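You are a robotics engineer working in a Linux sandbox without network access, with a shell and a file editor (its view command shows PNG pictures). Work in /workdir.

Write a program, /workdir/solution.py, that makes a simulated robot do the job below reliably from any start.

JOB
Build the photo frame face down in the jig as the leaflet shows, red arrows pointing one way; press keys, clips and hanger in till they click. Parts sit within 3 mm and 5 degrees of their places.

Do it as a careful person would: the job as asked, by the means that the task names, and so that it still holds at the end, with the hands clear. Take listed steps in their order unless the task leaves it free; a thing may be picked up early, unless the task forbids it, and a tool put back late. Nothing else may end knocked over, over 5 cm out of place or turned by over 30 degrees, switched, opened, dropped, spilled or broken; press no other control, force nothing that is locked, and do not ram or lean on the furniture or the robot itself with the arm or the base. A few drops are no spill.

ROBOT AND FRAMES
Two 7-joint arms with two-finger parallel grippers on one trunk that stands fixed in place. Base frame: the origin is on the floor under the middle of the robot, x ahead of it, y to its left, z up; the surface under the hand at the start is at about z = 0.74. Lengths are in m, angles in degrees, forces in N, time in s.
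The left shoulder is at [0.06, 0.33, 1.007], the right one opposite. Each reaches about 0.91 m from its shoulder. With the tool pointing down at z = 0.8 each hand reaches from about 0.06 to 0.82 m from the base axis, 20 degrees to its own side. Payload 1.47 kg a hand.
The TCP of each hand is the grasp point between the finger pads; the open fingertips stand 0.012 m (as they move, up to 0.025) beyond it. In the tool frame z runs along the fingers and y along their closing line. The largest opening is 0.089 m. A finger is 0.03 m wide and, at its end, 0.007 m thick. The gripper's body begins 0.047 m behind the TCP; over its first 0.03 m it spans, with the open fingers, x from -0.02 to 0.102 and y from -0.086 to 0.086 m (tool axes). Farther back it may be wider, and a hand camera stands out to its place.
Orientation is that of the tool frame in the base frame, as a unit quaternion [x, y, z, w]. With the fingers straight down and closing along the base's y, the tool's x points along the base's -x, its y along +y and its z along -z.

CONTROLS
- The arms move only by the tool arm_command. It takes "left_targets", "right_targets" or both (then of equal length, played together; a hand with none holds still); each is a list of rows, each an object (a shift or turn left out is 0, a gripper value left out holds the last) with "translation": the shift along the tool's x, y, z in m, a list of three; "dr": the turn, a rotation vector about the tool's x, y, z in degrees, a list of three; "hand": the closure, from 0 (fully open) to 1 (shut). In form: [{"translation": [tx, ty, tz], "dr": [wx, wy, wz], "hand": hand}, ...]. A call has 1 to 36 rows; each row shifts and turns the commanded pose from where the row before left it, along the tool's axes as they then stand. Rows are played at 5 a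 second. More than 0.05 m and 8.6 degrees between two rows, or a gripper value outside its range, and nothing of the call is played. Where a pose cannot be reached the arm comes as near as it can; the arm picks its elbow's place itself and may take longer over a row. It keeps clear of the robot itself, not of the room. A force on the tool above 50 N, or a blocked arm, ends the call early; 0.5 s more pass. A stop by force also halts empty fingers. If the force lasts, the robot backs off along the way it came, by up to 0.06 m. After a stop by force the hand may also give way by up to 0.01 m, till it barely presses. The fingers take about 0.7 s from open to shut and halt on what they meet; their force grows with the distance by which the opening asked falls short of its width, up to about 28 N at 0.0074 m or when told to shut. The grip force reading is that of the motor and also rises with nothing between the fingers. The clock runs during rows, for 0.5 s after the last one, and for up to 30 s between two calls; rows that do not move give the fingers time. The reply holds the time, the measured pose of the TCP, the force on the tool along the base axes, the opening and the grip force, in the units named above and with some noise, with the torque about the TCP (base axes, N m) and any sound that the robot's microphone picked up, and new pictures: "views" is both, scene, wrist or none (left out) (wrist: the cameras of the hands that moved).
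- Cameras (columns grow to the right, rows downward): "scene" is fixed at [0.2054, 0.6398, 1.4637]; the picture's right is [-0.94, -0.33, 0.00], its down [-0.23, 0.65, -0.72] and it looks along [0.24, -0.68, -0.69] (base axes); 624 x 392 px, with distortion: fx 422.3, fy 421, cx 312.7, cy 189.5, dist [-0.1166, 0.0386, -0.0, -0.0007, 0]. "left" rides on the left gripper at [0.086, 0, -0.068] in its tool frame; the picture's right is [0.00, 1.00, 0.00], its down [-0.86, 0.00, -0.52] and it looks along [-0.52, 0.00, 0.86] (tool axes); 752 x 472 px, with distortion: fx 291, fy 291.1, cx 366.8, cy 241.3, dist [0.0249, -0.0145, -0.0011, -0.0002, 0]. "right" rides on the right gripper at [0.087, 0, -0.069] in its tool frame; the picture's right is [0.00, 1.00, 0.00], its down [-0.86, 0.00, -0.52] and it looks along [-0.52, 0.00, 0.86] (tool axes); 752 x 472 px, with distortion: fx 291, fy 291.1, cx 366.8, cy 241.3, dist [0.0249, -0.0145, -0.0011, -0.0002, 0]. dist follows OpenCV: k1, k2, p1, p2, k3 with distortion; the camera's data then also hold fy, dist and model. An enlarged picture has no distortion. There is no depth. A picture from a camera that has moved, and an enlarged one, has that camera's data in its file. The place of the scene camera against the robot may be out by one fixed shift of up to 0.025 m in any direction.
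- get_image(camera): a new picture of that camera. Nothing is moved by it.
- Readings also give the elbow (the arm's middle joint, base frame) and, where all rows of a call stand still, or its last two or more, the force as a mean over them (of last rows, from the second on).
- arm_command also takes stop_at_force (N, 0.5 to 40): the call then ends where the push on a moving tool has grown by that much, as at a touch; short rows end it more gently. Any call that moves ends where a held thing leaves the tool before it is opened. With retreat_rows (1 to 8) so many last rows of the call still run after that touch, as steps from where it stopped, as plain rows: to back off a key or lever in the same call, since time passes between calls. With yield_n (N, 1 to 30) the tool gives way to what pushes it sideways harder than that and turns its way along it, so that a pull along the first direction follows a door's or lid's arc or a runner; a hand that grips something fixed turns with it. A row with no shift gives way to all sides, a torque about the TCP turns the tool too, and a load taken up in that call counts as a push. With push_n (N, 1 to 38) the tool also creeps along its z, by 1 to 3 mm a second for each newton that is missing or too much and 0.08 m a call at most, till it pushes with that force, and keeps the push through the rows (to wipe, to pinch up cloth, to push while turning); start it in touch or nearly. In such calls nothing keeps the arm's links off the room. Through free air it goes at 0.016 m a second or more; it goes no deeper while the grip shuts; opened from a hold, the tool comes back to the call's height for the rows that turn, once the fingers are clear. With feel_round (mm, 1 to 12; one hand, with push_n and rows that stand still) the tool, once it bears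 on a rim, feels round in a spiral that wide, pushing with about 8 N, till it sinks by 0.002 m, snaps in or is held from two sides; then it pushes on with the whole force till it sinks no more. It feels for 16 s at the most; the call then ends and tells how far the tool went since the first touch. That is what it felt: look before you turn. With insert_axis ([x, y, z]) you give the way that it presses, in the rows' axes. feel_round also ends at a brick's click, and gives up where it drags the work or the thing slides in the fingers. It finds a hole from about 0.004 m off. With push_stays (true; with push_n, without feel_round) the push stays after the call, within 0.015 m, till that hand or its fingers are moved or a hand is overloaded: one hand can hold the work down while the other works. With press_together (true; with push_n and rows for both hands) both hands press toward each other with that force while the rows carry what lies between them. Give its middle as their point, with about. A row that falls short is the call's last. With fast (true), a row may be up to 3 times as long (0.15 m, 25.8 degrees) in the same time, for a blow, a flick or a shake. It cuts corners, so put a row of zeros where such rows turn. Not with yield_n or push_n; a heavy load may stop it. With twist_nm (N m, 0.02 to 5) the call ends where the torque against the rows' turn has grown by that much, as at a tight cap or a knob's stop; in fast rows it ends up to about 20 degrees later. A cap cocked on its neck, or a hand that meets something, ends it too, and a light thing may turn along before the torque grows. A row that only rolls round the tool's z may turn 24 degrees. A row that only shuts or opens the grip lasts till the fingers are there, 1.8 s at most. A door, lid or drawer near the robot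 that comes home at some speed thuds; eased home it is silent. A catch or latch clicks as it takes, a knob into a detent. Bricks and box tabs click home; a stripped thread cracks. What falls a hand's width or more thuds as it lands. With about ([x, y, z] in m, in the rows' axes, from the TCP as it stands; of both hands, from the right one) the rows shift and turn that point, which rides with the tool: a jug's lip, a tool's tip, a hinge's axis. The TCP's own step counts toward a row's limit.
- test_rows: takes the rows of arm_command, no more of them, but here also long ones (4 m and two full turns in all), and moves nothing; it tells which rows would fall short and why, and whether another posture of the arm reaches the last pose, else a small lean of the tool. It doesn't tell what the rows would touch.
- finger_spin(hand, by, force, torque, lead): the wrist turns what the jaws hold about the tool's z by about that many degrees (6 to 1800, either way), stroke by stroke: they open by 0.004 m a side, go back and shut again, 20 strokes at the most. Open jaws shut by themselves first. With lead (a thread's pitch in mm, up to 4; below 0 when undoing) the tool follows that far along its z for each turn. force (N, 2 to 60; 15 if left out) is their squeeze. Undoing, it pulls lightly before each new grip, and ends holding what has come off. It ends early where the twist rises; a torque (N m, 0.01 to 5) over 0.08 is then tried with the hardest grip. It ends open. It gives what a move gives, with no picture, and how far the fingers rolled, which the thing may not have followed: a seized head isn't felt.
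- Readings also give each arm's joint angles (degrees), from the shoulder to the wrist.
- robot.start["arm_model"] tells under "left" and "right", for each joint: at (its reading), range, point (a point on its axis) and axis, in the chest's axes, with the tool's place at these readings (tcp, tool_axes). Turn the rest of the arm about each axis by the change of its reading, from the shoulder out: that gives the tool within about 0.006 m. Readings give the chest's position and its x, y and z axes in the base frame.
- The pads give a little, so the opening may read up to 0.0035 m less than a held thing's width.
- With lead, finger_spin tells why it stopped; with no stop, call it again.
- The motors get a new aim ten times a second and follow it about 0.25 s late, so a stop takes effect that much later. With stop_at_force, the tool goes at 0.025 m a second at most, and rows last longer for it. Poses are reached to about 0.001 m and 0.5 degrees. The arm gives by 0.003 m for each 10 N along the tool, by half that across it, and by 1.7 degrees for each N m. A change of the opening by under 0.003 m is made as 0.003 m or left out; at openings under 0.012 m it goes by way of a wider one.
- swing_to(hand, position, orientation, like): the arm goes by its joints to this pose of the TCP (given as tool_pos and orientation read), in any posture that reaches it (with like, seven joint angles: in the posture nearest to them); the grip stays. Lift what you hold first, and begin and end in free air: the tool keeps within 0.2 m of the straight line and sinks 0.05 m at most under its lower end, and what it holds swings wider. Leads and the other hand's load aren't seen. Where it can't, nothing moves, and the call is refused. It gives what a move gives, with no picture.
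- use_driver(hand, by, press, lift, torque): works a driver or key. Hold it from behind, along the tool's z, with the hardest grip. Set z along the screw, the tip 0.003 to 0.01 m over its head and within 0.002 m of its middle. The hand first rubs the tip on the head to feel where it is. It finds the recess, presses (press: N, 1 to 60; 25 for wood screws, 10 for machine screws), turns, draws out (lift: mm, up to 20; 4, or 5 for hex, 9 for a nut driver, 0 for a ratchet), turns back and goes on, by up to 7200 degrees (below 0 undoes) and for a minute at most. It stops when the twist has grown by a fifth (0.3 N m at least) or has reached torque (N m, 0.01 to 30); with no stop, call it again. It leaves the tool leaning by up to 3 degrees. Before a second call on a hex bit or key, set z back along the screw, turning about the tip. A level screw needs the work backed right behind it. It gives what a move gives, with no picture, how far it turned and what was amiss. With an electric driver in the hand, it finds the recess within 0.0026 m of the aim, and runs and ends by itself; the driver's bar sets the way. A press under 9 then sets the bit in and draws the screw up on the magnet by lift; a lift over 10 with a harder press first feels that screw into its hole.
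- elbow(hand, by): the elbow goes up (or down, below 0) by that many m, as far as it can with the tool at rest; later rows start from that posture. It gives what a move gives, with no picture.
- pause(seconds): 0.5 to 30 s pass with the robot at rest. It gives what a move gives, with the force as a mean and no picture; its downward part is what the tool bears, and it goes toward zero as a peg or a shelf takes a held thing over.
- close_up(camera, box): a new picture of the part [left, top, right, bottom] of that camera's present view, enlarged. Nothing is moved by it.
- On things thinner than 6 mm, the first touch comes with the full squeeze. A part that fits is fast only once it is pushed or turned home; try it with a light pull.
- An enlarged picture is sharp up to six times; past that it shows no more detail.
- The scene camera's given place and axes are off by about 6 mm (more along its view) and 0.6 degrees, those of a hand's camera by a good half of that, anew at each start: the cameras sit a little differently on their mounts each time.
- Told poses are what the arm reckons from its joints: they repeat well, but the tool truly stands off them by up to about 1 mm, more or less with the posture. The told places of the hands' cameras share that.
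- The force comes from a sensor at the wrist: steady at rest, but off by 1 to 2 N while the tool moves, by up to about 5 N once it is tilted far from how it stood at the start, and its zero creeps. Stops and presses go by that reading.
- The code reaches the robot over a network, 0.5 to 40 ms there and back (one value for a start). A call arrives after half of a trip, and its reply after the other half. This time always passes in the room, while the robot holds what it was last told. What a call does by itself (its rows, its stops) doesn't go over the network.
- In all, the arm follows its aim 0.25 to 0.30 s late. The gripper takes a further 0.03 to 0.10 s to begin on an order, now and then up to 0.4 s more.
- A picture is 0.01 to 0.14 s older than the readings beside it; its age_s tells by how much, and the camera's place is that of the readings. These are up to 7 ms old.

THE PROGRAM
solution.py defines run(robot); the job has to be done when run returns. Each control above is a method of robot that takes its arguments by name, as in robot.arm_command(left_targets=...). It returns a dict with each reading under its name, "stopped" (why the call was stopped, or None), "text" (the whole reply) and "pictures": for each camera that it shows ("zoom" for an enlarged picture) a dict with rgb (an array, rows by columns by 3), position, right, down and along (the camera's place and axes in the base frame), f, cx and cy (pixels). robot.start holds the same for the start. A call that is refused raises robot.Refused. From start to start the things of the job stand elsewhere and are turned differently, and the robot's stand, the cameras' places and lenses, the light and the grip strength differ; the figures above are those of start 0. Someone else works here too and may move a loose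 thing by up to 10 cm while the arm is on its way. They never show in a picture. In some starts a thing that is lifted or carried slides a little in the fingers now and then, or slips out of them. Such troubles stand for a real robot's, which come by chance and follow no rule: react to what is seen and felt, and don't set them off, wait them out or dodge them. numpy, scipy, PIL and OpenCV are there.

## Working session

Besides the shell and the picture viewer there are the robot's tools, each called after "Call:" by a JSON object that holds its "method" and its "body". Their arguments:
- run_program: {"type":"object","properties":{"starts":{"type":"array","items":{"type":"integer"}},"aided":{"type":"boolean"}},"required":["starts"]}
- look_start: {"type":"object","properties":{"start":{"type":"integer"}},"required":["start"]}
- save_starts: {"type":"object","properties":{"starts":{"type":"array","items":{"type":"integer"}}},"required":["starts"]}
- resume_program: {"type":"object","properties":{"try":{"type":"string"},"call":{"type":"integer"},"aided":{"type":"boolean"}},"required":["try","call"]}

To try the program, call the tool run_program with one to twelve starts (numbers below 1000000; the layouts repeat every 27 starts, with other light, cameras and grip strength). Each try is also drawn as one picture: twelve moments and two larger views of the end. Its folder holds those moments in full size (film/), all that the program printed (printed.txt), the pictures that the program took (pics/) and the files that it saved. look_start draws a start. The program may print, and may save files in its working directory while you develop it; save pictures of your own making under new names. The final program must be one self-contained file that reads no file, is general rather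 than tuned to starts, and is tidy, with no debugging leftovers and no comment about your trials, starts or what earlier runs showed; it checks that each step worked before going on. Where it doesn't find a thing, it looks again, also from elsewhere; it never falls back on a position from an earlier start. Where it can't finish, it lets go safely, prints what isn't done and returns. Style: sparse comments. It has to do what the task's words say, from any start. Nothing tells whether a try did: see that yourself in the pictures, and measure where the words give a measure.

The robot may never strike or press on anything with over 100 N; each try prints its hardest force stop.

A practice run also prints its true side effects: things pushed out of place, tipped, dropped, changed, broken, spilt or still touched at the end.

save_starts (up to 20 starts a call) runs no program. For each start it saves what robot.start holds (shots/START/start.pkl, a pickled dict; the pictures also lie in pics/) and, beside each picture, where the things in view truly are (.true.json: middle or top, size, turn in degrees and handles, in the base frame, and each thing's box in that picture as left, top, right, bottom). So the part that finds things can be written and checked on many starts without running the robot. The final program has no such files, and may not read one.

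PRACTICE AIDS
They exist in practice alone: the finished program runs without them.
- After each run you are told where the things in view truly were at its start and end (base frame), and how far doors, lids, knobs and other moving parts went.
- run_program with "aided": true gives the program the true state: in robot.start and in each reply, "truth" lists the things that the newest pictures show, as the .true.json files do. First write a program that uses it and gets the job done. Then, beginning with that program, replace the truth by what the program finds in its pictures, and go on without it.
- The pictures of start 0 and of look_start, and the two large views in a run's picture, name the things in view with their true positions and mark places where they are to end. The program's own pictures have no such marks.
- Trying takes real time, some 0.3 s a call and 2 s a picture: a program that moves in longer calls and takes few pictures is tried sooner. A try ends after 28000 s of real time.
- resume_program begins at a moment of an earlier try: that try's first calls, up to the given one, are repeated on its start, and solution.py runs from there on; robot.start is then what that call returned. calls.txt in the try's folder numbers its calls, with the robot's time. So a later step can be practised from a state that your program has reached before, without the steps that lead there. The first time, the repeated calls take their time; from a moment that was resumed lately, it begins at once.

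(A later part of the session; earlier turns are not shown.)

```bash
cd /workdir; cat src/f_find.py
```

```text
# ---------------------------------------------------------------- finding things in pictures

def warmth(rgb):
    r, _, b = np.moveaxis(rgb + 4, -1, 0)
    return ramp((r - b) / (r + b), 0.02, 0.1)


def paleness(rgb):
    return ramp(rgb.min(-1), 130, 170)


def dullness(rgb):
    """Low on the dark, colourless plastic of keys and clips."""
    return np.log(np.ptp(rgb, axis=-1) + 0.3 * rgb.max(-1) + 4)


def yellowness(rgb):
    r, g, b = np.moveaxis(rgb, -1, 0)
    return (np.minimum(r, g) - b - 0.6 * np.abs(r - 1.15 * g)) / (g + 25)


def edge_field(image, scale):
    """Strength (0 to 1) times the doubled-angle direction of the picture's edges."""
    image = np.atleast_3d(image)
    gx, gy = [np.atleast_3d(cv2.Sobel(image, cv2.CV_32F, i, 1 - i)) / 4 for i in (1, 0)]
    field = np.dstack([np.sum(gx * gx - gy * gy, 2), np.sum(2 * gx * gy, 2)])
    return field / (norm(field) + scale ** 2)[..., None]


def colour_edges(rgb):
    return edge_field(rgb, 0.05 * norm(rgb) + 5)


def shrunk(image, times, blur=0.7):
    small = cv2.resize(image, None, fx=1 / times, fy=1 / times, interpolation=cv2.INTER_AREA)
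    return cv2.GaussianBlur(small, (0, 0), blur)


def flat_search(view, z, outline, yaws, colour, count, cell):
    """Likeliest poses at the height z of a flat shape with the given outline (mm)."""
    corners = np.array(list(itertools.product(*[(0, n) for n in view.rgb.shape[1::-1]])))
    middle = view.on_level(np.array(view.rgb.shape[1::-1]) / 2, z)[:2]
    seen = np.clip(view.on_level(corners, z)[:, :2], middle - 0.42, middle + 0.42)
    radius = int(norm(outline).max() * MM / cell) + 4
    low = seen.min(0) - radius * cell
    size = 2 * (np.ptp(seen, axis=0) / cell + 2 * radius).astype(int)
    X, Y = np.meshgrid(*[low[i] + (np.arange(size[i]) - 0.5) * cell / 2 for i in (0, 1)])
    uv = view.project(np.dstack([X, Y, np.full_like(X, z)]))
    rgb = sample(view.smooth, uv)
    region = 0.1 * (colour(rgb) - 0.7) if colour else np.zeros(X.shape)
    scene = shrunk((np.dstack([colour_edges(rgb), region]) * view.shows(uv)[..., None]).astype(np.float32), 2)
    best, best_yaw = -np.inf, 0
    for yaw in yaws:
        shape = np.zeros((4 * radius + 2,) * 2, np.float32)
        corners = outline @ turn(EZ, yaw)[:2, :2].T * 2 * MM / cell + 2 * radius + 0.5
        cv2.fillPoly(shape, [np.round(corners * 8).astype(np.int32)], 1, shift=3)
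        shape = cv2.GaussianBlur(shape, (0, 0), 0.7)
        pattern = shrunk(np.dstack([edge_field(shape, 0.3), shape]), 2)
        score = cv2.matchTemplate(scene, pattern, cv2.TM_CCORR) / np.sum(pattern[..., :2] ** 2)
        best, best_yaw = np.maximum(best, score), np.where(score > best, yaw, best_yaw)
    found = []
    for _ in range(count):
        row, column = np.unravel_index(best.argmax(), best.shape)
        place = low + (np.array([column, row]) + radius) * cell
        found.append(pose(turn(EZ, best_yaw[row, column]), [*place, z]))
        covered = outline @ found[-1][:2, :2].T * MM / cell + [column, row]
        cv2.fillPoly(best, [np.round(covered).astype(np.int32)], -1)
    return found


def shows_arrow(view, P, radius):
    """Is there a red mark within radius of the point P?"""
    steps = np.linspace(-1, 1, 21) * (radius + 0.012)
    offsets = np.stack(np.meshgrid(steps, steps, 0), -1).reshape(-1, 3)
    r, g, _ = (sample(view.smooth, view.project(P + offsets)) + 8).T
    return (r / g)[norm(offsets) < radius].max() > max(1.6, 1.25 * np.median(r / g))


def in_full_view(kind, view, T):
    """One where nearly all of the outline can be seen, else about the share that can."""
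    return min(1, 0.12 + len(visible_outline(kind.model, view, T)[0]) / max(len(kind.model.outline(view, T)[0]), 1))


def fit_flat(kind, views, T):
    """Pose and support of a rail or sheet whose top the first view shows about at T; it may lie tilted."""
    top = apply(T, EZ * kind.size[2])
    ray = (top - views[0].eye) / (top - views[0].eye)[2]
    rounds = reaches(views[0], top, 5, 4, 3, 2, 1.2, 0.6, 0.6)
    best = (T, 0)
    for roll, dz in itertools.product((0, 22, -22), (0, -0.009, 0.009)) if len(views) > 1 else [(0, 0)]:
        start = shifted(turned(T, turn(T[:3, 0], roll), top), ray * dz)
        best = best_of([best, fit(kind.model, views, start, (5, 5, 6, 10, 8, 3), rounds, frame=T, slack=0.4)])
        if best[1] > 0.93:
            break
    return best


def fit_tilted(kind, views, T, mat):
    """Pose and support of a rail that lies along T, but maybe beside it, and rolled or pitched on other things."""
    fields = [cv2.GaussianBlur(colour_edges(view.smooth), (0, 0), 2) for view in views]
    P, R = apply(T, EZ * kind.size[2]), turn(EZ, heading(T[:, 0]))
    ray = (P - views[0].eye) / (P - views[0].eye)[2]
    steps = np.array(list(itertools.product(range(-36, 37, 4), range(-40, 41, 2), range(12, 52, 3)))) * MM
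    shifts = steps[:, :2] @ R.T[:2] + np.outer(mat + steps[:, 2] - P[2], ray)
    starts = []
    for yaw, pitch, roll in itertools.product((0, 180), range(-10, 11, 5), range(-45, 46, 15)):
        S = pose(R @ turn(EZ, yaw) @ turn(EY, pitch) @ turn(EX, roll), P) @ pose(None, -EZ * kind.size[2])
        total = 0
        for view, field in zip(views, fields):
            X, n = kind.model.outline(view, S, 14)
            edges = sample(field, view.project(apply(S, X) + shifts[:, None]))
            total = total + np.einsum("ijk,kj->i", edges, [n[:, 0] ** 2 - n[:, 1] ** 2, 2 * n[:, 0] * n[:, 1]]) / len(n)
        starts.append((shifted(S, shifts[total.argmax()]), total.max()))
    rounds = reaches(views[0], P, 4, 3, 2, 1.2, 0.6, 0.6)
    fits = [fit(kind.model, views, S, (4, 4, 4, 6, 4, 3), rounds, frame=S, slack=0.4)
            for S, _ in sorted(starts, key=lambda start: -start[1])[:8]]
    return best_of((S, score * in_full_view(kind, views[0], S)) for S, score in fits)


def flat_poses(views, kinds, mat):
    """Rails or sheets that the views may show, as (score, kind, pose), the likeliest first."""
    found = []
    for kind in kinds:
        colour = {GLASS: None, PHOTO: paleness}.get(kind, warmth)
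        for z in (-0.002,) if kind in RAILS else (0.025, 0):
            for T in flat_search(views[0], mat + z + kind.size[2], kind.rim, range(0, 360 if kind in RAILS else 180, 3),
                                 colour, 5 if kind in RAILS else 3, 0.003):
                T, score = fit_flat(kind, views, raised(T, -kind.size[2]))
                found.append((score * in_full_view(kind, views[0], T), kind, T))
    return sorted(found, key=lambda f: -f[0])


def leaflet_foot(view, J):
    """Where, behind the jig at J, the leaflet's pale lower edge stands on the table."""
    x, y, yaw = [a.ravel() for a in np.meshgrid(np.arange(160, 320, 2.5), np.arange(-150, 151, 10), np.arange(-20, 21))]
    s, a = np.linspace(-210, 210, 29), np.radians(yaw)
    line = np.stack([x[:, None] - np.outer(np.sin(a), s), y[:, None] + np.outer(np.cos(a), s),
                     np.full((len(x), len(s)), -7)], -1)
    table, paper = [np.log(sample(view.smooth[..., 0], view.project(apply(J, (line + EX * d) * MM))) + 10)
                    for d in (-3, 3)]
    score = np.clip(paper - table, -0.5, 0.5).mean(1)
    best = score > score.max() - 0.003
    foot = J @ at(x[best].mean(), y[best].mean(), -7, yaw[best].mean())
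    ends = view.project(apply(foot, np.outer([1, -1], EY * 0.22)))
    return foot if score.max() > 0.25 and ((ends > 0) & (ends < view.rgb.shape[1::-1])).all() else None


def spots(view, z, shade):
    """Small patches that stand out as a dark or a brass part would: (score, pixel) of each."""
    scale = 1 / view.pixels_per_mm(view.on_level(np.array(view.rgb.shape[1::-1]) / 2, z))
    rgb = cv2.resize(view.smooth, None, fx=scale, fy=scale, interpolation=cv2.INTER_AREA)
    sign, length = (-dullness(rgb), 41) if shade == "dark" else (2 * np.maximum(yellowness(rgb), 0.1), 65)
    sign = cv2.morphologyEx(cv2.medianBlur(sign, 3), cv2.MORPH_OPEN, disc(2 if shade == "dark" else 1))
    ground = cv2.morphologyEx(sign, cv2.MORPH_OPEN, disc(11))
    for a in np.radians(np.arange(0, 180, 15)):
        line, end = np.zeros((length, length), np.uint8), np.round(np.array([np.cos(a), np.sin(a)]) * (length // 2))
        cv2.line(line, *[tuple((length // 2 + s * end).astype(int).tolist()) for s in (1, -1)], 1)
        ground = np.maximum(ground, cv2.morphologyEx(sign, cv2.MORPH_OPEN, line | line[::-1, ::-1]))
    score = cv2.GaussianBlur(np.minimum(sign - ground, 0.6), (0, 0), 3.5 if shade == "dark" else 5)
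    found = []
    for row, column in np.argwhere((score == cv2.dilate(score, disc(9))) & (score > 0.07)):
        uv = (np.array([column, row]) + 0.5) / scale - 0.5
        patch = rgb[max(row - 3, 0):row + 4, max(column - 3, 0):column + 4]
        if shade == "dark":
            grey = ramp(-np.ptp(patch, axis=2) / (patch.max(2) + 40), -0.24, -0.12)
            likeness = np.mean(grey * ramp(-patch.max(2), -190, -140))
        else:
            likeness = ramp(np.percentile(yellowness(patch), 70), 0.2, 0.45)
        if view.shows(uv):
            found.append((float(score[row, column] * likeness), uv))
    return found


def attitudes(kind, resting):
    """Rotations to try: those in which the part rests on a level top, or all of them."""
    if resting:
        downs = {KEY: [-EZ, EX, EY], CLIP: [-EZ, EZ, (0.96, 0.08, 0.28), (-0.96, 0.08, 0.28)],
                 HANGER: [-EZ, EZ, EY]}[kind]
    else:
        k = np.arange(90) + 0.5
        downs = np.array([turn(EZ, 137.5 * i) @ [np.sqrt(1 - z * z), 0, z] for i, z in zip(k, 1 - k / 45)])
        downs = downs[{KEY: (downs[:, 0] > -0.1) & (downs[:, 1] > -0.1), CLIP: np.abs(downs[:, 1]) < 0.9,
                       HANGER: (downs[:, 1] > -0.1) & (np.abs(downs[:, 0]) < 0.6)}[kind]]
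    return [turn(EZ, yaw) @ axes(np.cross(down, (0.6, 0.7, 0.2)), -unit(down)).T
            for down in downs for yaw in range(0, 360, 8 if kind is HANGER else 15)]


class Sighting:
    """Several close views of one place, in which a small part's pose is searched."""
    HALF, PER_MM, FINE = 24, 1.5, 5

    def __init__(self, views, P, shade):
        self.views, self.P = views, P
        self.radius = int((17 if shade == "dark" else 26) * self.PER_MM)
        steps = np.arange(-10, 10.1, 0.8) * MM
        self.offsets = np.stack(np.meshgrid(steps, steps, steps), -1).reshape(-1, 3)
        self.scenes, self.cells, self.scales = [], [], []
        n = 2 * (self.radius + self.HALF) + 1
        line = (np.arange(n * self.FINE) + 0.5) / self.FINE - n / 2
        for view in views:
            scale, centre = self.PER_MM / view.pixels_per_mm(P), view.project(P)
            uv = centre + np.dstack(np.meshgrid(line, line)) / scale
            rgb = sample(view.smooth, uv)
            if shade == "dark":
                region = ramp(-np.ptp(rgb, axis=2) / (rgb.max(2) + 30), -0.19, -0.1) * ramp(-rgb.max(2), -190, -140)
            else:
                region = np.maximum(ramp(yellowness(rgb), 0.15, 0.35), 0.7 * ramp(rgb[..., :2].min(2), 235, 250))
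            scene = np.dstack([3 * colour_edges(rgb), 0.25 * (region - 0.6)]) * view.shows(uv)[..., None]
            cell = np.clip(np.round((view.project(P + self.offsets) - centre) * scale) + self.HALF, 0, 2 * self.HALF)
            self.scenes.append(shrunk(scene.astype(np.float32), self.FINE))
            self.cells.append((cell @ [1, 2 * self.HALF + 1]).astype(int))
            self.scales.append(scale)

    def match(self, kind, R):
        T, total = pose(R, self.P - R @ kind.middle), 0
        for view, scene, cells, scale in zip(self.views, self.scenes, self.cells, self.scales):
            shape, centre = np.zeros((4 * self.radius + 2,) * 2, np.float32), view.project(self.P)
            for P in kind.solid.placed(T):
                uv = (view.project(P) - centre) * 2 * scale + 2 * self.radius + 0.5
                cv2.fillConvexPoly(shape, cv2.convexHull(np.round(uv * 8).astype(np.int32)), 1, shift=3)
            shape = shrunk(shape, 2, 0.3)
            pattern = np.dstack([edge_field(shape, 0.5), shape])
            total = total + cv2.matchTemplate(scene, pattern, cv2.TM_CCORR).ravel()[cells]
        return total.max(), shifted(T, self.offsets[total.argmax()])

    def best(self, kind, resting):
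        matches = sorted((self.match(kind, R) for R in attitudes(kind, resting)), key=lambda m: -m[0])
        tried, best = [], (None, 0)
        for _, T in matches:
            if any(angle(T @ twin, other) < 20 for twin in kind.twins for other in tried):
                continue
            tried.append(T)
            per_mm = self.views[0].pixels_per_mm(self.P)
            rounds = reaches(self.views[0], self.P, 1.8, 1.3, 0.9, 0.6, 0.35, 0.2)
            T, score = fit(kind.model, self.views, T, (3, 3, 3, 15, 15, 15), rounds, within=0.15 * per_mm)
            shown = 1 - np.mean([view.blockers.hide(view.eye, apply(T, kind.solid.points)) for view in self.views])
            best = best_of([best, (T, score * ramp(shown, 0.3, 0.6))])
            if best[1] > 0.92 or len(tried) == (5 if resting else 10):
                break
        return best
```

```bash
cd /workdir; cat src/h_hands.py; cat src/e_grasp.py
```

```text
# ---------------------------------------------------------------- taking, passing and putting down

def lowest(T, points):
    return apply(T, points)[:, 2].min()


def around(T, radius):
    return [T] + [shifted(T, [x, y, 0]) for x, y in arc(radius, span=(0, 300), count=6)]


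def refit(model, views, T, sigma, P, frame=None, widest=2.5):
    """Fit a model that is known to lie within a few mm of T, at the scale of the views at the point P."""
    steps = reaches(views[-1], P, *widest * np.array([1, 0.7, 0.45, 0.25, 0.15, 0.08]))
    if len(views) == 1 and frame is None:
        sigma = (*sigma[:2], 0.05, *sigma[3:])
    return fit(model, views, T, sigma, steps, frame, slack=0.15, within=max(1.3, 0.15 * views[-1].pixels_per_mm(P)))


class Hands(Bench):
    def two_views(self, arm, hover, then, gap, P, span):
        """Arrive at hover by way of a second viewpoint; gives a view of the point P from each."""
        views = []
        arm.tried.append(then[0])
        for way in np.array([-EX, EY, -EY]) @ hover[:3, :3].T:
            if way[2] > -0.6 and not views:
                try:
                    arm.travel(shifted(hover, 0.05 * np.r_[way[:2], max(way[2], 0.2)]), [hover] + then, gap)
                except NoWay:
                    continue
                arm.rest()
                views.append(arm.zoom(P, span))
        arm.travel(hover, then, gap)
        arm.rest()
        return views + [arm.zoom(P, span)]

    def shut_on(self, arm, kind, width):
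        arm.set_gap(0, 4)
        least, most = (0.0012, 0.05) if width is None else (width - 0.0022, width + 0.0025)
        if not least < arm.gap < most:
            raise Failed(f"the fingers did not close on the {kind.name}")

    def let_go(self, arm, spare=0.006):
        arm.held = None
        arm.set_gap(min(arm.gap + spare, OPEN))
        arm.withdraw(-arm.T[:3, 2] * 0.016)

    def rise(self, arm):
        arm.follow([arm.aloft(arm.aim, EZ, arm.gap, 0.005)], step=0.012)

    def close_in(self, arm, T):
        """Move the open fingers along their length to T, stopping at a touch."""
        near = backed(T, 0.024)
        arm.follow([near], step=0.015)
        arm.settle(near)
        if arm.touch(T[:3, 2] * 0.024, 3.5, 0.002):
            if (T[:3, 3] - arm.T[:3, 3]) @ T[:3, 2] > 0.0026:
                arm.hindered.append(T)
                raise Failed("the fingers met something on their way")
            T = shifted(T, T[:3, 2] * ((arm.T[:3, 3] - T[:3, 3]) @ T[:3, 2] - 0.0006))
        arm.settle(T, tries=2)

    def pick(self, part, grasp, rough=False):
        arm, kind = grasp.arm, part.kind
        self.use(arm)
        self.forget(part)
        T = part.T @ grasp.G
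        hover = arm.aloft(T, -T[:3, 2], grasp.opening, 0.055)
        views = self.two_views(arm, hover, [T], grasp.opening, part.centre, 0.02 + kind.size.max())
        seen, score = refit(kind.model, views, part.T, (2, 2, 1.2, 1, 1, 1.5), part.centre)
        for T in around(part.T, 0.0013):
            if score < 0.93:
                rival = refit(kind.model, views, T, (1, 1, 0.8, 1, 1, 1.5), part.centre, widest=1.3)
                seen, score = best_of([(seen, score), rival])
        if score < 0.55:
            raise Failed(f"the {kind.name} is not where it was")
        self.close_in(arm, seen @ grasp.G)
        self.shut_on(arm, kind, None if rough else grasp.width)
        self.take_hold(arm, kind, seen, grasp)
        if arm.touch(EZ * 0.009, 12, 0.0006):
            self.work_loose(arm)
            raise Failed(f"the {kind.name} was stuck")
        self.rise(arm)
        arm.check_hold()

    def work_loose(self, arm):
        """Twist the held part to and fro under a light pull, which may shift the board; let go if it stays fast."""
        self.located = False
        twists = np.degrees(0.007 / arm.held.size.max()) * np.sin(np.linspace(0, 2 * np.pi, 25))
        for _ in range(6):
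            arm.check_hold()
            pulling, pivot = raised(arm.aim, 0.003), (arm.T @ arm.in_hand)[:3, 3]
            arm.play([turned(pulling, turn(EZ, twist), pivot) for twist in twists], bearing=True)
            arm.ease()
            if not arm.touch(EZ * 0.009, 12, 0.0006):
                return
        self.let_go(arm)

    def take_hold(self, arm, kind, seen, grasp):
        """The pads centre the part between them; along them it stays as it was seen."""
        miss = apply(inv(arm.T), (seen @ grasp.G)[:3, 3]) * [1, 0, 1]
        arm.held, arm.in_hand = kind, shifted(inv(grasp.G), miss)

    def look_in_hand(self, arm):
        """See whether the part has slid in the fingers."""
        arm.check_hold()
        kind = arm.held
        centre = apply(arm.in_hand, kind.middle)
        view = arm.zoom(apply(arm.T, centre), 0.012 + kind.size.max() * (1 if kind in SMALL else 2))
        view.blockers = view.blockers.only("own")
        expected, P = view.tool @ arm.in_hand, apply(view.tool, centre)
        if kind in RAILS:
            frame = view.tool
            sigma, widest, good, leeway = (2, 0.1, 1.5, 0.4, 3, 0.4), 2.5, 0.86, 0.015
            starts = [turned(shifted(expected, expected[:3, 0] * d * MM), turn(frame[:3, 1], pitch), P)
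                      for d in sorted(range(-80, 81, 5), key=abs) for pitch in (0, -5, 5, -10, 10)]
        else:
            frame = axes(view.tool[:3, 1], P - view.eye)
            sigma, widest, good, leeway = (0.6, 0.1, 0.1, 0.4, 1.5, 0.4), 1.2, 0.75, 0.0018
            starts = [shifted(expected, frame[:, 0] * d * MM) for d in (0, -2, 2, -4, 4)]
        T, score = expected, 0
        for start in starts:
            slid, rival = refit(kind.model, [view], start, sigma, P, frame, widest)
            if rival > score + (0.03 if kind in RAILS else 0.12):
                T, score = slid, rival
            if score > good:
                break
        if score > 0.35:
            arm.in_hand = inv(view.tool) @ T
        if score < good - 0.4 or norm(apply(T, kind.middle) - P) > leeway:
            raise Failed(f"the {kind.name} has slid in the fingers")

    def set_down(self, arm):
        """Lay what the hand holds on a free patch of the mat, within easy reach of both arms."""
        self.use(arm)
        kind, G = arm.held, inv(arm.in_hand)
        toward_upright = turn(EY, 30 * np.sign(G[2, 0]) * (G[2, 2] < -0.4))
        attitude = np.eye(3) if G[2, 2] < -0.7 else downward(0) @ toward_upright @ arm.in_hand[:3, :3]
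        things = self.room.without("ground")
        berth, spare = (0.035, 0.024) if kind in SMALL else (0.018, 0.008)
        spots = [apply(self.J, [x * MM, y * MM, 0]) for x in range(-135, 106, 30) for y in range(-385, 386, 35)]
        facing = heading(arm.T[:, 0]) - heading(attitude @ G[:3, 0])

        def cost(P):
            patch = P + arc(0.03 + kind.size.max() / 3) @ np.eye(2, 3)
            unseen = not np.any([view.shows(view.project(patch)) for view in self.surveys], 0).all()
            return max(norm(P - a.shoulder) for a in self.arms) + 2 * max(0.38 - P[0], 0) + 0.3 * unseen
        for P in sorted(spots, key=cost):
            for yaw in sorted(range(0, 360, 45), key=lambda a: abs(wrap(a - facing))):
                S = pose(turn(EZ, yaw) @ attitude, P)
                T = raised(S @ G, P[2] - lowest(S @ G, arm.outline(arm.gap)))
                points = apply(T @ arm.in_hand, kind.skin[::7])
                if things.distance(points).min() < berth or hand_room(things, T, arm.gap + spare) < 0.003:
                    continue
                try:
                    arm.travel(arm.aloft(T, EZ, arm.gap), [T])
                except NoWay:
                    continue
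                arm.follow([raised(T, 0.025)])
                arm.touch(-EZ * 0.028, 2.5, 0.0015)
                self.last_seen = points.mean(0)
                self.let_go(arm, spare)
                return self.rise(arm)
        raise NoWay(f"no free place for the {kind.name}")

    def meeting(self, give, take):
        """The part's pose in the air over the jig at which one hand can give it and the other take it."""
        a, b = give.G[:3, 2], take.G[:3, 2]
        across = unit(a - b) * -give.arm.side
        down = a + b if norm(a + b) > 0.1 else take.G[:3, 0]
        upright = axes(across, across * (across @ down) - down).T
        fingers = apply(take.G, EZ * fingertip(take.width))
        rolls = (0, -20, 20, -40) if norm(a + b) > 0.6 else range(-150, 181, 30)
        best = (np.inf, None)
        turns = itertools.product(rolls, (0, 25, -25), (0, 20, -20))
        for roll, yaw, tip in sorted(turns, key=lambda r: abs(r[0]) / 3 + abs(r[1]) + abs(r[2])):
            R = turn(EZ, yaw) @ turn(EX, tip) @ turn(EY, roll) @ upright
            S = pose(R, self.J[:3, 3] + EX * np.clip(0.48 - self.J[0, 3], -0.04, 0.04) - R @ fingers)
            bottom = min(min(lowest(S @ g.G, hand_skin(g.opening)), backed(S @ g.G, 0.25)[2, 3] - 0.09)
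                         for g in (give, take))
            S = raised(S, self.J[2, 3] + 0.07 - bottom)
            postures = [g.arm.posture_for([S @ g.G, backed(S @ g.G, 0.06)]) for g in (give, take)]
            if any(q is None or not g.arm.links_clear(q) for g, q in zip((give, take), postures)):
                continue
            apart = cdist(give.arm.balls(postures[0]), take.arm.balls(postures[1])) - Arm.BERTHS - Arm.BERTHS[:, None]
            cost = give.arm.strain(postures[0]) + take.arm.strain(postures[1]) + 3 * (S[2, 3] - self.J[2, 3] - 0.08)
            if apart.min() > 0.02 and cost < best[0]:
                best = (cost, S)
            if best[0] < 0.3:
                break
        return best[1]

    def hand_over(self, give, take, S):
        giver, taker, kind = give.arm, take.arm, give.arm.held
        giver.travel(S @ give.G, [backed(S @ give.G, 0.06)])
        giver.rest()
        giver.check_hold()
        S = self.jig_by[taker] @ inv(self.jig_by[giver]) @ giver.T @ giver.in_hand
        P = apply(S, kind.middle)
        views = self.two_views(taker, backed(S @ take.G, 0.05), [S @ take.G], take.opening, P, 0.025 + kind.size.max())
        model = kind.model if kind is HANGER else Solid(kind.solid.pieces)
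        frame = axes(taker.T[:3, 1], P - views[-1].eye)
        seen, score = refit(model, views, S, (1.5, 1.5, 0.3, 1, 1, 1), P, frame, 3)
        if score < 0.55:
            starts = [shifted(S @ at(yaw=a), giver.T[:3, 2] * d * MM) for a in (0, -8, 8, -16, 16) for d in (0, -2, 2)]
            seen, score = best_of(refit(model, views, T, (1, 1, 0.3, 1, 1, 2), P, frame, 1.5) for T in starts)
        if score < 0.55:
            raise Failed(f"the {kind.name} is not seen in the {giver.name} hand")
        try:
            self.close_in(taker, seen @ take.G)
            self.shut_on(taker, kind, take.width)
        except Failed:
            self.let_go(taker)
            taker.follow([backed(taker.aim, 0.04)])
            raise
        self.take_hold(taker, kind, seen, take)
        self.let_go(giver)
        giver.follow([backed(giver.aim, 0.045)])
        self.use(taker)
        taker.check_hold()

    # ---- choosing how to take a part

    def direct_grasp(self, part, place, grips, margin=0.0015):
        """A grasp in which the part can be both lifted and put in its place."""
        kind, others = part.kind, self.room.without(part)
        goal = raised(self.J @ place, 0.007 * (kind is KEY))
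        return part.choose([(g, T) for T in part.poses if T[2, 2] > 0.45
                            for g in grasps(self.arms, kind, grips, -EZ, [(T, others), (goal, others)], margin)])

    def slanting_grasp(self, key):
        """A grasp on a key that stands on its end, so much aslant that the hand can lay it flat."""
        others = self.room.without(key)
        return key.choose([(g, T) for T in key.poses if abs(T[2, 0]) > 0.9
                           for g in grasps(self.arms, KEY, KEY.grips[1:], unit(-T[2, :3] - 0.8 * EZ), [(T, others)])
                           if g.G[2, 2] < -0.4])

    def handover_grasps(self, part, place):
        """Grasps for one hand to lift the part and the other to take it over, and where they meet."""
        kind, others = part.kind, self.room.without(part)
        goal = raised(self.J @ place, 0.0054 * (kind is KEY))
        for giver in self.arms_for(part.centre):
            pairs = []
            for take in grasps([giver.other], kind, kind.grips[:1], -EZ, [(goal, others)])[:3]:
                for T in part.poses:
                    crowded = others.without()
                    for gap in (take.width, take.opening):
                        crowded.put(gap, T @ take.G, [P + 0.002 * np.sign(P - P.mean(0)) for P in hand_blocks(gap)])
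                    gives = grasps([giver], kind, kind.grips, -T[2, :3], [(T, crowded)])
                    pairs += [(give, take, T) for give in gives[:3]]
            for give, take, T in sorted(pairs, key=lambda pair: -pair[0].worth - pair[1].worth)[:8]:
                S = self.meeting(give, take)
                if S is not None:
                    part.T = T
                    return give, take, S

    def take(self, part, place):
        """Get the part into a hand that can put it in its place; gives that arm, or None if it was only moved."""
        kind, scenes = part.kind, [(part.T, self.room.without(part))]
        grasp = self.direct_grasp(part, place, kind.grips[:2], 0.003) or self.direct_grasp(part, place, kind.grips[:2])
        if grasp:
            self.pick(part, grasp)
            return grasp.arm
        grasp = kind is KEY and self.slanting_grasp(part)
        if grasp:
            self.pick(part, grasp)
            return self.set_down(grasp.arm)
        plan = kind in SMALL and part.T[2, 2] < 0.9 and self.handover_grasps(part, place)
        if plan:
            self.pick(part, plan[0])
            self.hand_over(*plan)
            return plan[1].arm
        for grips in (kind.grips, rough_grips(kind, part.T)):
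            for grasp in grasps(self.arms, kind, grips, -part.T[2, :3], scenes)[:1]:
                self.pick(part, grasp, rough=True)
                return self.set_down(grasp.arm)
        self.forget(part)
        raise Failed(f"no way to take the {kind.name}")
# ---------------------------------------------------------------- ways to hold a part

SPARE = 0.0055


class Grasp:
    """The tool's pose G in the part's frame, with the width between the pads."""

    def __init__(self, G, width, worth, arm=None):
        self.G, self.width, self.worth, self.arm = G, width, worth, arm
        self.opening = width + SPARE


def pad_places(kind, grip, R):
    """Places of the TCP, with the tool's axes R, at which the pads bear on the grip; and their worth."""
    patch, body = (grip.patch - grip.centre) @ R, (kind.skin - grip.centre) @ R
    proud = body[np.abs(body[:, 1]) > grip.width / 2 + 0.00035]
    reach = np.abs(patch[:, 0]).max() + HALF_FINGER
    step, in_sight, standoff = (0.001, -0.006, 0.001) if kind in SMALL else (0.005, 0, 0.0022)
    places, worths = [np.zeros((0, 3))], [np.zeros(0)]
    for x in np.arange(-(reach // step), reach // step + 1) * step:
        inside = HALF_FINGER - np.abs(patch[:, 0] - x)
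        if inside.max() < 0.002:
            continue
        under = patch[inside > 0, 2]
        stop = proud[np.abs(proud[:, 0] - x) < HALF_FINGER + 0.0018, 2].min(initial=1) - standoff
        tips = np.arange(min(stop, under.max() + 0.004), under.min() + 0.002, -0.0006)
        depth = np.minimum(inside, tips[:, None] - patch[:, 2])
        held = ramp(depth, 0, 0.002) + 1e-9
        weight = held / held.sum(1, keepdims=True)
        spread = np.sqrt(np.abs(weight @ norm(patch) ** 2 - norm(weight @ patch) ** 2))
        worths.append(grip.worth + 1.5 * ramp(depth.max(1), 0.001, 0.005) + 0.4 * held.mean(1)
                      + 0.5 * ramp(spread, 0, 0.006) - 8 * abs(x - in_sight))
        places.append(grip.centre + (x * EX + np.outer(tips - fingertip(grip.width), EZ)) @ R.T)
    order = np.argsort(-np.concatenate(worths), kind="stable")
    return np.vstack(places)[order], np.concatenate(worths)[order]


def best_grasp(kind, grip, R, scenes, margin):
    """The best grasp with the tool's axes R that keeps clear in all scenes: (part's pose, obstacles)."""
    places, worths = pad_places(kind, grip, R)
    wide, thick = 0.015 + margin, (grip.width + SPARE) / 2 + 0.006 + margin
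    soles = np.array([[x, side * y, fingertip(grip.width)] for x in np.linspace(-wide, wide, 7)
                      for y in np.linspace(grip.width / 2, thick, 3) for side in (1, -1)]) @ R.T
    refused = np.full((1, 3), np.inf)
    for i in range(0, np.sum(worths > 0.7), 100):
        points = (places[i:i + 100, None] + soles).reshape(-1, 3)
        free = np.all([boxes.distance(apply(T, points), 0.002) > 0.0009 for T, boxes in scenes], 0)
        for k in i + np.flatnonzero(free.reshape(-1, len(soles)).all(1)):
            if norm(refused - places[k]).min() > 0.002 and worths[k] > 0.7:
                grasp = Grasp(pose(R, places[k]), grip.width, worths[k])
                if all(hand_room(boxes, T @ grasp.G, gap) > 0.0005
                       for T, boxes in scenes for gap in (grasp.opening, grip.width)):
                    return grasp
                refused = np.vstack([refused, places[k]])
                if len(refused) > 30:
                    return None
    return None


def grasps(arms, kind, grips, down, scenes, margin=0.0015):
    """Grasps from about the direction down (part's frame) that an arm can take in all scenes, best first."""
    found, ideal = [], 0
    for lean in sorted(range(-40, 41, 10), key=abs):
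        if found and max(g.worth for g in found) > ideal - 0.012 * abs(lean) - 0.25:
            break
        for grip, flip in itertools.product(grips, (1, -1)):
            if abs(grip.axis @ down) > 0.72:
                continue
            R = axes(flip * grip.axis, down - grip.axis * (grip.axis @ down)) @ turn(EY, lean)
            slope = min(-(T[:3, :3] @ R)[2, 2] for T, _ in scenes)
            grasp = best_grasp(kind, grip, R, scenes, margin) if slope > 0.64 else None
            if grasp is None:
                continue
            tools = [T @ grasp.G for T, _ in scenes]
            for arm in [a for a in arms if a.reluctance(tools[0]) < np.inf]:
                postures = [arm.posture_for([T, backed(T, 0.06), raised(T, 0.06)]) for T in tools]
                if all(q is not None and arm.links_clear(q) for q in postures):
                    strain = sum(map(arm.strain, postures))
                    cost = 0.012 * abs(lean) + 1 - slope + 0.5 * strain + arm.reluctance(tools[0])
                    found.append(Grasp(grasp.G, grip.width, grasp.worth - cost, arm))
                    ideal = max(ideal, grasp.worth)
    return sorted(found, key=lambda g: -g.worth)


def rough_grips(kind, T):
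    """Level grips on the whole part, whatever faces they meet."""
    points = np.vstack([kind.solid.points, kind.skin[::len(kind.skin) // 150]])
    grips = [Grip(turn(EZ, yaw)[:, 0] @ T[:3, :3], points) for yaw in range(0, 180, 15)]
    for grip, before, after in zip(grips, np.roll(grips, 1), np.roll(grips, -1)):
        grip.worth = -15 * grip.width - 60 * abs(before.width - after.width)
    return [grip for grip in grips if grip.width < 0.05]
```

```bash
cd /workdir; cat dev/tap.py; cat dev/e15.py; cat dev/dv.py; cat dev/lg.sh; ls 038_start218; tail -60 038_start218/log.txt | cut -c1-220
```

```text
import pickle,time,traceback,builtins
np.set_printoptions(precision=2,suppress=True,linewidth=200)
LOG=open('log.txt','w');DATA=[];TRUE={};FITS=[];B=[None];CAP=[3800];DEPTH=[0];T0=time.time()
def log(*a): print(' '*DEPTH[0]+' '.join(map(str,a)),file=LOG,flush=True)
def print(*a,**k):
    builtins.print(*a,**k)
    if 'file' not in k: log('!!!',*a)
NAMES={'key':'bow tie key','clip':'back clip','hanger':'toothed brass hanger','long rail':'long frame rail','short rail':'short frame rail','glass':'small glass pane','photo':'mounted photo','back':'photo back'}
class Tap:
    n=0;pics=0;t=0;push=None
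    def __init__(s,r): s.r=r
    def __getattr__(s,k):
        f=getattr(s.r,k)
        if k in('start','Refused'): return f
        def g(**a):
            if Tap.t>CAP[0]: raise RuntimeError('practice time cap')
            o=f(**a);Tap.n+=1;Tap.t=o.get('time',Tap.t)
            if k in('get_image','close_up'): Tap.pics+=1;TRUE[Tap.pics-1]=o.get('truth')
            t=[l for l in o['text'].split('\n') if not any(l.startswith(k) for k in('left_','right_','chest','time','left joints','right joints','stops so far'))]
            h='left' if 'left_targets' in a or a.get('hand')=='left' else 'right'
            if Tap.push is not None: Tap.push.append(o[h+'_wrist_force'])
            x={q:a[q] for q in('stop_at_force','push_n','feel_round') if q in a}
            if k=='swing_to' or (x or t) and k=='arm_command' or k=='pause' and any('heard' in l for l in t):
                log('#',Tap.n,h[0],k if k!='arm_command' else '',list(x.values()),np.array(o[h+'_tool_pos'])*1000,o[h+'_wrist_force'],o[h+'_finger_gap'],'|'.join(t).split('; the commanded')[0][:230])
            return o
        return g
_vo=Arm.view_of
def view_of(self,pic):
    v=_vo(self,pic);v.index=Tap.pics-1;v.arm=self.name;v.call=Tap.n
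    DATA.append(dict(index=v.index,arm=self.name,call=Tap.n,C=v.C,tool=v.tool,gap=self.gap,other=(self.other.T,self.other.gap),room={str(k):b for k,b in self.room.named.items()},pic={k:pic.get(k) for k in('f','fy','cx','cy','dist') if pic.get(k) is not None}))
    return v
Arm.view_of=view_of
def rel(P): return (apply(inv(B[0].J),P)*1000).round() if B[0] and B[0].J is not None else P
def terr(kind,T):
    l=[t for t in TRUE.get(Tap.pics-1) or [] if t['name']==NAMES[kind.name]]
    if not l: return ''
    t=min(l,key=lambda t:norm(apply(T,kind.middle)-t['centre']))
    return f"err {((apply(T,kind.middle)-t['centre'])*1000).round(1)} tilt {np.degrees(np.arccos(np.clip(T[2,2],-1,1))):.0f}/{t['tilt']} yaw {heading(T[:,0]):.0f}/{t['yaw']}"
def show(x):
    if isinstance(x,(Arm,Kind)): return x.name
    if isinstance(x,Part): return f"<{x.kind.name} {rel(x.centre)} up {x.T[2,:3]} {terr(x.kind,x.T)}>"
    if isinstance(x,Grasp): return f"<G {x.arm.name} w{x.width*1000:.1f} {x.worth:.2f} z{x.G[:3,2]} in{inv(x.G)[:3,3]*1000}>"
    if isinstance(x,Pinch): return f"<pinch {x.inward} {x.pitch} {x.flip} {x.edge*1000}>"
    if isinstance(x,View): return f"v{x.index}"
    if isinstance(x,np.ndarray): return str(rel(x)) if x.shape==(3,) else f"T{(x[:3,3]*1000).round()}" if x.shape==(4,4) else ''
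    if isinstance(x,dict): return str(len(x))
    if isinstance(x,(list,tuple)): return '['+' '.join(map(show,x))+']'
    return f'{x:.4g}' if isinstance(x,float) else str(x)
def trace(cls,*names):
    for name in names:
        def w(self,*a,_f=getattr(cls,name),_n=name,**k):
            log(f'> {_n} #{Tap.n}',*map(show,a));DEPTH[0]+=1;t=time.process_time()
            try: r=_f(self,*a,**k)
            finally: DEPTH[0]-=1
            if r is not None or time.process_time()-t>3: log(f'< {_n}',show(r),f'{time.process_time()-t:.1f}s')
            return r
        setattr(cls,name,w)
_refit=refit
def refit(model,views,T,sigma,P,frame=None,*a,**k):
    S,sc=_refit(model,views,T,sigma,P,frame,*a,**k);kind=next((k for k in RAILS+SHEETS+SMALL if k.model is model or getattr(model,"pieces",0) is k.solid.pieces or isinstance(model,Solid) and np.array_equal(model.points,k.solid.points)),None);F=np.eye(3) if frame is None else frame[:3,:3]
    FITS.append((kind.name if kind else model.segments,[v.index for v in views],[{str(k):b for k,b in v.blockers.named.items()} for v in views],T,S,sc))
    if len(FITS)<2 or FITS[-2][1]!=FITS[-1][1] or sc>.6: log(f'fit{len(FITS)-1}',kind.name if kind else 'marks',show(views),f'{sc:.2f}',(apply(S@inv(T),P)-P)@F*1000,np.degrees(logm(S@inv(T)))@F,terr(kind,S) if kind else '')
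    return S,sc
trace(Builder,*[n for n in 'locate inspect_small inspect_flat inspect_fallen gather pick hand_over set_down direct_grasp handover_grasps put_rail put_small press_key draw_key plan_pinch take_sheet put_sheet lay_down seat_sheet sweep_rail misplaced'.split() if hasattr(Builder,n)])
trace(Arm,'calibrate')
_wg=Arm.wiggle
def wiggle(self,*a):
    p=self.T[:3,3];_wg(self,*a);log('wiggle',(self.T[:3,3]-p)*1000,self.force)
Arm.wiggle=wiggle
_ph=Arm.push_home
def push_home(self,*a):
    Tap.push=[];p=self.T[:3,3];r=_ph(self,*a);l=max(Tap.push,key=lambda f:f[2],default=None);Tap.push=None;log('push',r,l,(self.T[:3,3]-p)*1000,self.force);return r
Arm.push_home=push_home
_shut=Builder.shut_on
def shut_on(self,arm,*a):
    try: _shut(self,arm,*a)
    finally: log('shut',arm.gap,arm.force)
Builder.shut_on=shut_on
_peck=Builder.peck
def peck(self,arm,T,entry):
    self.PT=T;self.PL=[]
    try: r=_peck(self,arm,T,entry)
    finally: log('pecks',arm.held.name,arm.name,len(self.PL),*self.PL)
    return r
Builder.peck=peck
_dab=Builder.dab
def dab(self,arm,*a):
    r=_dab(self,arm,*a);self.PL.append(((arm.T-self.PT)[:3,3]*1000).round(1));return r
Builder.dab=dab
_fh=Builder.feel_heights
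def feel_heights(self,*a,**k):
    r=_fh(self,*a,**k);log('heights',self.active.name,r*1000,'lean %.0f'%np.degrees(np.arccos(min(1,-self.active.T[2,2]))));return r
Builder.feel_heights=feel_heights
_init=Builder.__init__
def init(self,r): _init(self,r);B[0]=self
Builder.__init__=init
def dump(extra=None): pickle.dump((extra,DATA,TRUE),open('d.pkl','wb'));pickle.dump(FITS,open('f.pkl','wb'))
_run=run
def run(robot):
    for n in('left','right'):
        if n not in robot.start['pictures']: robot.start['pictures'][n]=Tap(robot).get_image(camera=n)['pictures'][n]
    try: _run(Tap(robot))
    except Exception: log(traceback.format_exc());builtins.print(traceback.format_exc()[-500:])
    finally: dump(B[0].J);print(f'calls {Tap.n} pics {Tap.pics} t {Tap.t:.0f} cpu {time.process_time():.0f} real {time.time()-T0:.0f}')
def _run(robot):
    CAP[0]=robot.start['time']+600
    b=Builder(robot);b.home.update(list(STEPS[0].items())[:3]);b.locate();b.stocked=True
    b.last_seen=apply(b.J,[-.089,.002,.014])
    b.step(STEPS[0]);print(list(b.home))
import sys,pickle;sys.path.insert(0,'/workdir/dev')
from lib import *
from scipy.optimize import least_squares
np.set_printoptions(precision=2,suppress=True,linewidth=200)
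def mk(d):
    v=View.__new__(View);v.blockers=None;v.__dict__.update(d);return v
def load(run):
    J,D=pickle.load(open(f'/workdir/runs/{run}/d.pkl','rb'));return J,[mk(d) for d in D]
def grid(ims,cols=3,out='/tmp/m.png',scale=1):
    ims=[cv2.resize(i,None,fx=scale,fy=scale,interpolation=cv2.INTER_AREA) for i in ims]
    h=max(i.shape[0] for i in ims);w=max(i.shape[1] for i in ims)
    ims=[np.pad(i,((0,h-i.shape[0]),(0,w-i.shape[1]),(0,0))) for i in ims]
    while len(ims)%cols: ims.append(ims[0]*0)
    cv2.imwrite(out,np.vstack([np.hstack(ims[k:k+cols]) for k in range(0,len(ims),cols)])[...,::-1])
def draw(v,model=None,T=None,im=None,col=(255,0,0),gamma=1):
    im=((v.rgb/255.)**gamma*255).astype('u1') if im is None else im
    if model is not None:
        for u in visible_outline(model,v,T)[1]: cv2.circle(im,tuple((u*8).round().astype(int)),8,col,-1,cv2.LINE_AA,3)
    return im
def rect(v,O,a,b,ra,rb,ppm,tick=5,gamma=.8):
    A,B=np.meshgrid(np.arange(ra[0],ra[1],1/ppm),np.arange(rb[0],rb[1],1/ppm))
    im=sample(v.rgb,v.project(O+(A[...,None]*np.array(a)+B[...,None]*np.array(b))*MM));im=((im/255.)**gamma*255).astype('u1')
    o=im.copy()
    for t in range(int(np.ceil(ra[0]/tick))*tick,int(ra[1]),tick):
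        x=int(round((t-ra[0])*ppm));cv2.line(o,(x,0),(x,2000),(0,255,255),1)
    for t in range(int(np.ceil(rb[0]/tick))*tick,int(rb[1]),tick):
        x=int(round((t-rb[0])*ppm));cv2.line(o,(0,x),(2000,x),(0,255,255),1)
    im=cv2.addWeighted(im,.75,o,.25,0)
    for t in range(int(np.ceil(ra[0]/tick/2))*tick*2,int(ra[1]),tick*2): cv2.putText(im,str(t),(int((t-ra[0])*ppm)+1,11),0,.4,(255,0,0),1)
    for t in range(int(np.ceil(rb[0]/tick/2))*tick*2,int(rb[1]),tick*2): cv2.putText(im,str(t),(0,int((t-rb[0])*ppm)-1),0,.4,(255,0,0),1)
    return im
def se3(x): return pose(expm(np.radians(x[3:6])),np.array(x[:3])*MM)
def pfit(make,x0,views,solid,reaches=(25,15,8,5,3,2),shade=None,prior=.3):
    x0=np.array(x0,float);n0=len(x0);x=np.r_[x0,np.zeros(2*len(views))]
    for reach in reaches:
        G=make(x[:n0]);W=np.vstack(G) if solid else np.reshape(G,(-1,3));O=[]
        for k,v in enumerate(views):
            sh=v.C[:3,:2]@x[n0+2*k:n0+2*k+2]*MM;uv=v.project(W+sh)
            if solid:
                E=[];o=0;H=[]
                for P in G:
                    h=cv2.convexHull(uv[o:o+len(P)].astype('f4'),returnPoints=False)[:,0]+o;o+=len(P);E+=list(zip(h,np.roll(h,-1)));H.append(uv[h])
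                E=np.array(E)
            else: E=np.arange(len(W)).reshape(-1,2)
            l=norm(uv[E[:,1]]-uv[E[:,0]])+1e-9;e=np.cumsum(l);at=np.arange(2,e[-1],5);j=np.searchsorted(e,at);s=(1-(e[j]-at)/l[j])[:,None]
            a,b=E[j].T;d=unit(uv[b]-uv[a]);n=np.c_[d[:,1],-d[:,0]];u=v.project(W[a]+s*(W[b]-W[a])+sh);ok=v.shows(u)
            if solid:
                for h in H:
                    d=np.roll(h,-1,0)-h;N=np.c_[d[:,1],-d[:,0]];ok&=((u+1.5*n)@N.T-np.sum(h*N,1)).max(1)>0
            if not ok.any(): continue
            o,st=find_edges(v,u[ok],n[ok],reach,shade);O.append((k,v,a[ok],b[ok],s[ok],u[ok]+o[:,None]*n[ok],n[ok],st))
        def f(x):
            G=make(x[:n0]);W=np.vstack(G) if solid else np.reshape(G,(-1,3))
            return np.concatenate([np.sum((v.project(W[a]+s*(W[b]-W[a])+v.C[:3,:2]@x[n0+2*k:n0+2*k+2]*MM)-o)*n,1)*st for k,v,a,b,s,o,n,st in O]+[np.tile(x[n0:]*1.0,60),(x[:n0]-x0)*prior])
        r=least_squares(f,x,loss='cauchy',f_scale=max(reach/4,.6),max_nfev=15);x=r.x
    print('med',np.median(abs(r.fun)).round(2),'shifts',abs(x[n0:]).max().round(2));return x[:n0]
import glob
class Run:
    def __init__(s,name):
        s.dir=glob.glob(f'/workdir/runs/{name}')[-1];s.name=s.dir.split('/')[-1];s.extra,s.D,s.true=pickle.load(open(s.dir+'/d.pkl','rb'))
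        s.files=sorted((f for f in glob.glob(s.dir+'/pics/*.png') if '/000_' not in f),key=lambda f:int(f.split('/')[-1].split('_')[0]))
    def view(s,i):
        d=s.D[i];v=View(dict(d['pic'],rgb=cv2.imread(s.files[d['index']])[...,::-1]),d['C'],d['tool'],d['gap'])
        class A: pass
        a=A();a.room=Boxes();a.room.named=d['room'];a.gap=d['gap'];a.other=A();a.other.T,a.other.gap=d['other'];v.d=d;a.held=None
        a.blockers=lambda:a.room.without().put('hand',a.other.T,hand_blocks(a.other.gap))
        return Arm.hide_robot(a,v)
    def tagged(s,tag): return [i for i,d in enumerate(s.D) if d.get('tag')==tag]
def runs(pat): return [Run(f.split('/')[-1]) for f in sorted(glob.glob('/workdir/runs/'+pat))]
KINDS={k.name:k for k in RAILS+SHEETS+SMALL}
def getfit(r,n):
    if not hasattr(r,'F'): r.F=pickle.load(open(r.dir+'/f.pkl','rb'));r.byi={d['index']:i for i,d in enumerate(r.D)}
    m,vi,bl,T,S,sc=r.F[n];model=KINDS[m].model if isinstance(m,str) else Wire(m);vs=[r.view(r.byi[i]) for i in vi]
    for v,b in zip(vs,bl): v.blockers=Boxes();v.blockers.named=b
    return model,vs,T,S,sc
def showfit(r,n,gamma=.6):
    model,vs,T,S,sc=getfit(r,n);return [draw(v,model,S,draw(v,model,T,col=(0,255,255),gamma=gamma)) for v in vs]
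class FakeRobot:
    class Refused(Exception): pass
    def __init__(s,n=0): s.start=pickle.load(open(f'/workdir/shots/{n}/start.pkl','rb'))
def bench(n,J=None):
    b=Builder(FakeRobot(n))
    for a in b.arms:
        T=pose(downward(-a.side*60),[0.3,a.side*0.5,TABLE_TOP+.28]);a.q=a.postures(T)[0];a.T=a.aim=T
    if J is not None:
        b.J=J;b.jig_by={a:J for a in b.arms};b.fence(J@at(200,0,-7));b.use(b.arms[0]);b.located=True
    return b
def jig_of(n):
    from truth import truth
    g=[t for t in truth(n) if t['name']=='small glass pane'][0]['centre'];return pose(None,[g[0]-.085,g[1]+.215,.7485])
def kinematic():
    def follow(s,path,gap=None,**k):
        q=s.rehearse(s.q,[s.aim]+list(path))
        if q is None: raise NoWay('sim short')
        s.q=q;s.T=s.aim=path[-1]
        if gap is not None: s.gap=gap
    Arm.follow=lambda s,path,gap=None,step=0,**k:follow(s,path,gap)
    Arm.rest=lambda s,*a:None
    def swing_to(r,hand,position,like,orientation):
        return {hand+'_tool_pos':position,hand+'_orientation':orientation,hand+'_joint angles':like,hand+'_wrist_force':[0,0,0],hand+'_wrist_torque':[0,0,0],hand+'_finger_gap':r.arms[hand].gap,'stopped':None}
    FakeRobot.swing_to=swing_to;Arm.share=Arm.read
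def kbench(n):
    kinematic();b=bench(n,jig_of(n));b.arms[0].robot.arms={a.name:a for a in b.arms};return b
# usage: lg.sh RUN  -> condensed log
grep -v "swing_to\|\[4\] \|direct_grasp\|\[1\] \|\[2\] \|\[3\] \|\[13\]\|\[22\]\|> gather\|< gather\|> inspect_small\|> handover" /workdir/runs/$1/log.txt | sed 's/stopped in row \([0-9]*\) (.* hand): the force on the tool changed by as much as was asked/STOP\1/; s/  */ /g; s/\[ /[/g' | awk '/^ ?fit[0-9]* /{k=$2 $3 $4; if(k==p)next; p=k} !/^ ?fit[0-9]* /{p=""} {print}' | cut -c1-210ls: cannot access '038_start218': No such file or directory
tail: cannot open '038_start218/log.txt' for reading: No such file or directory
```

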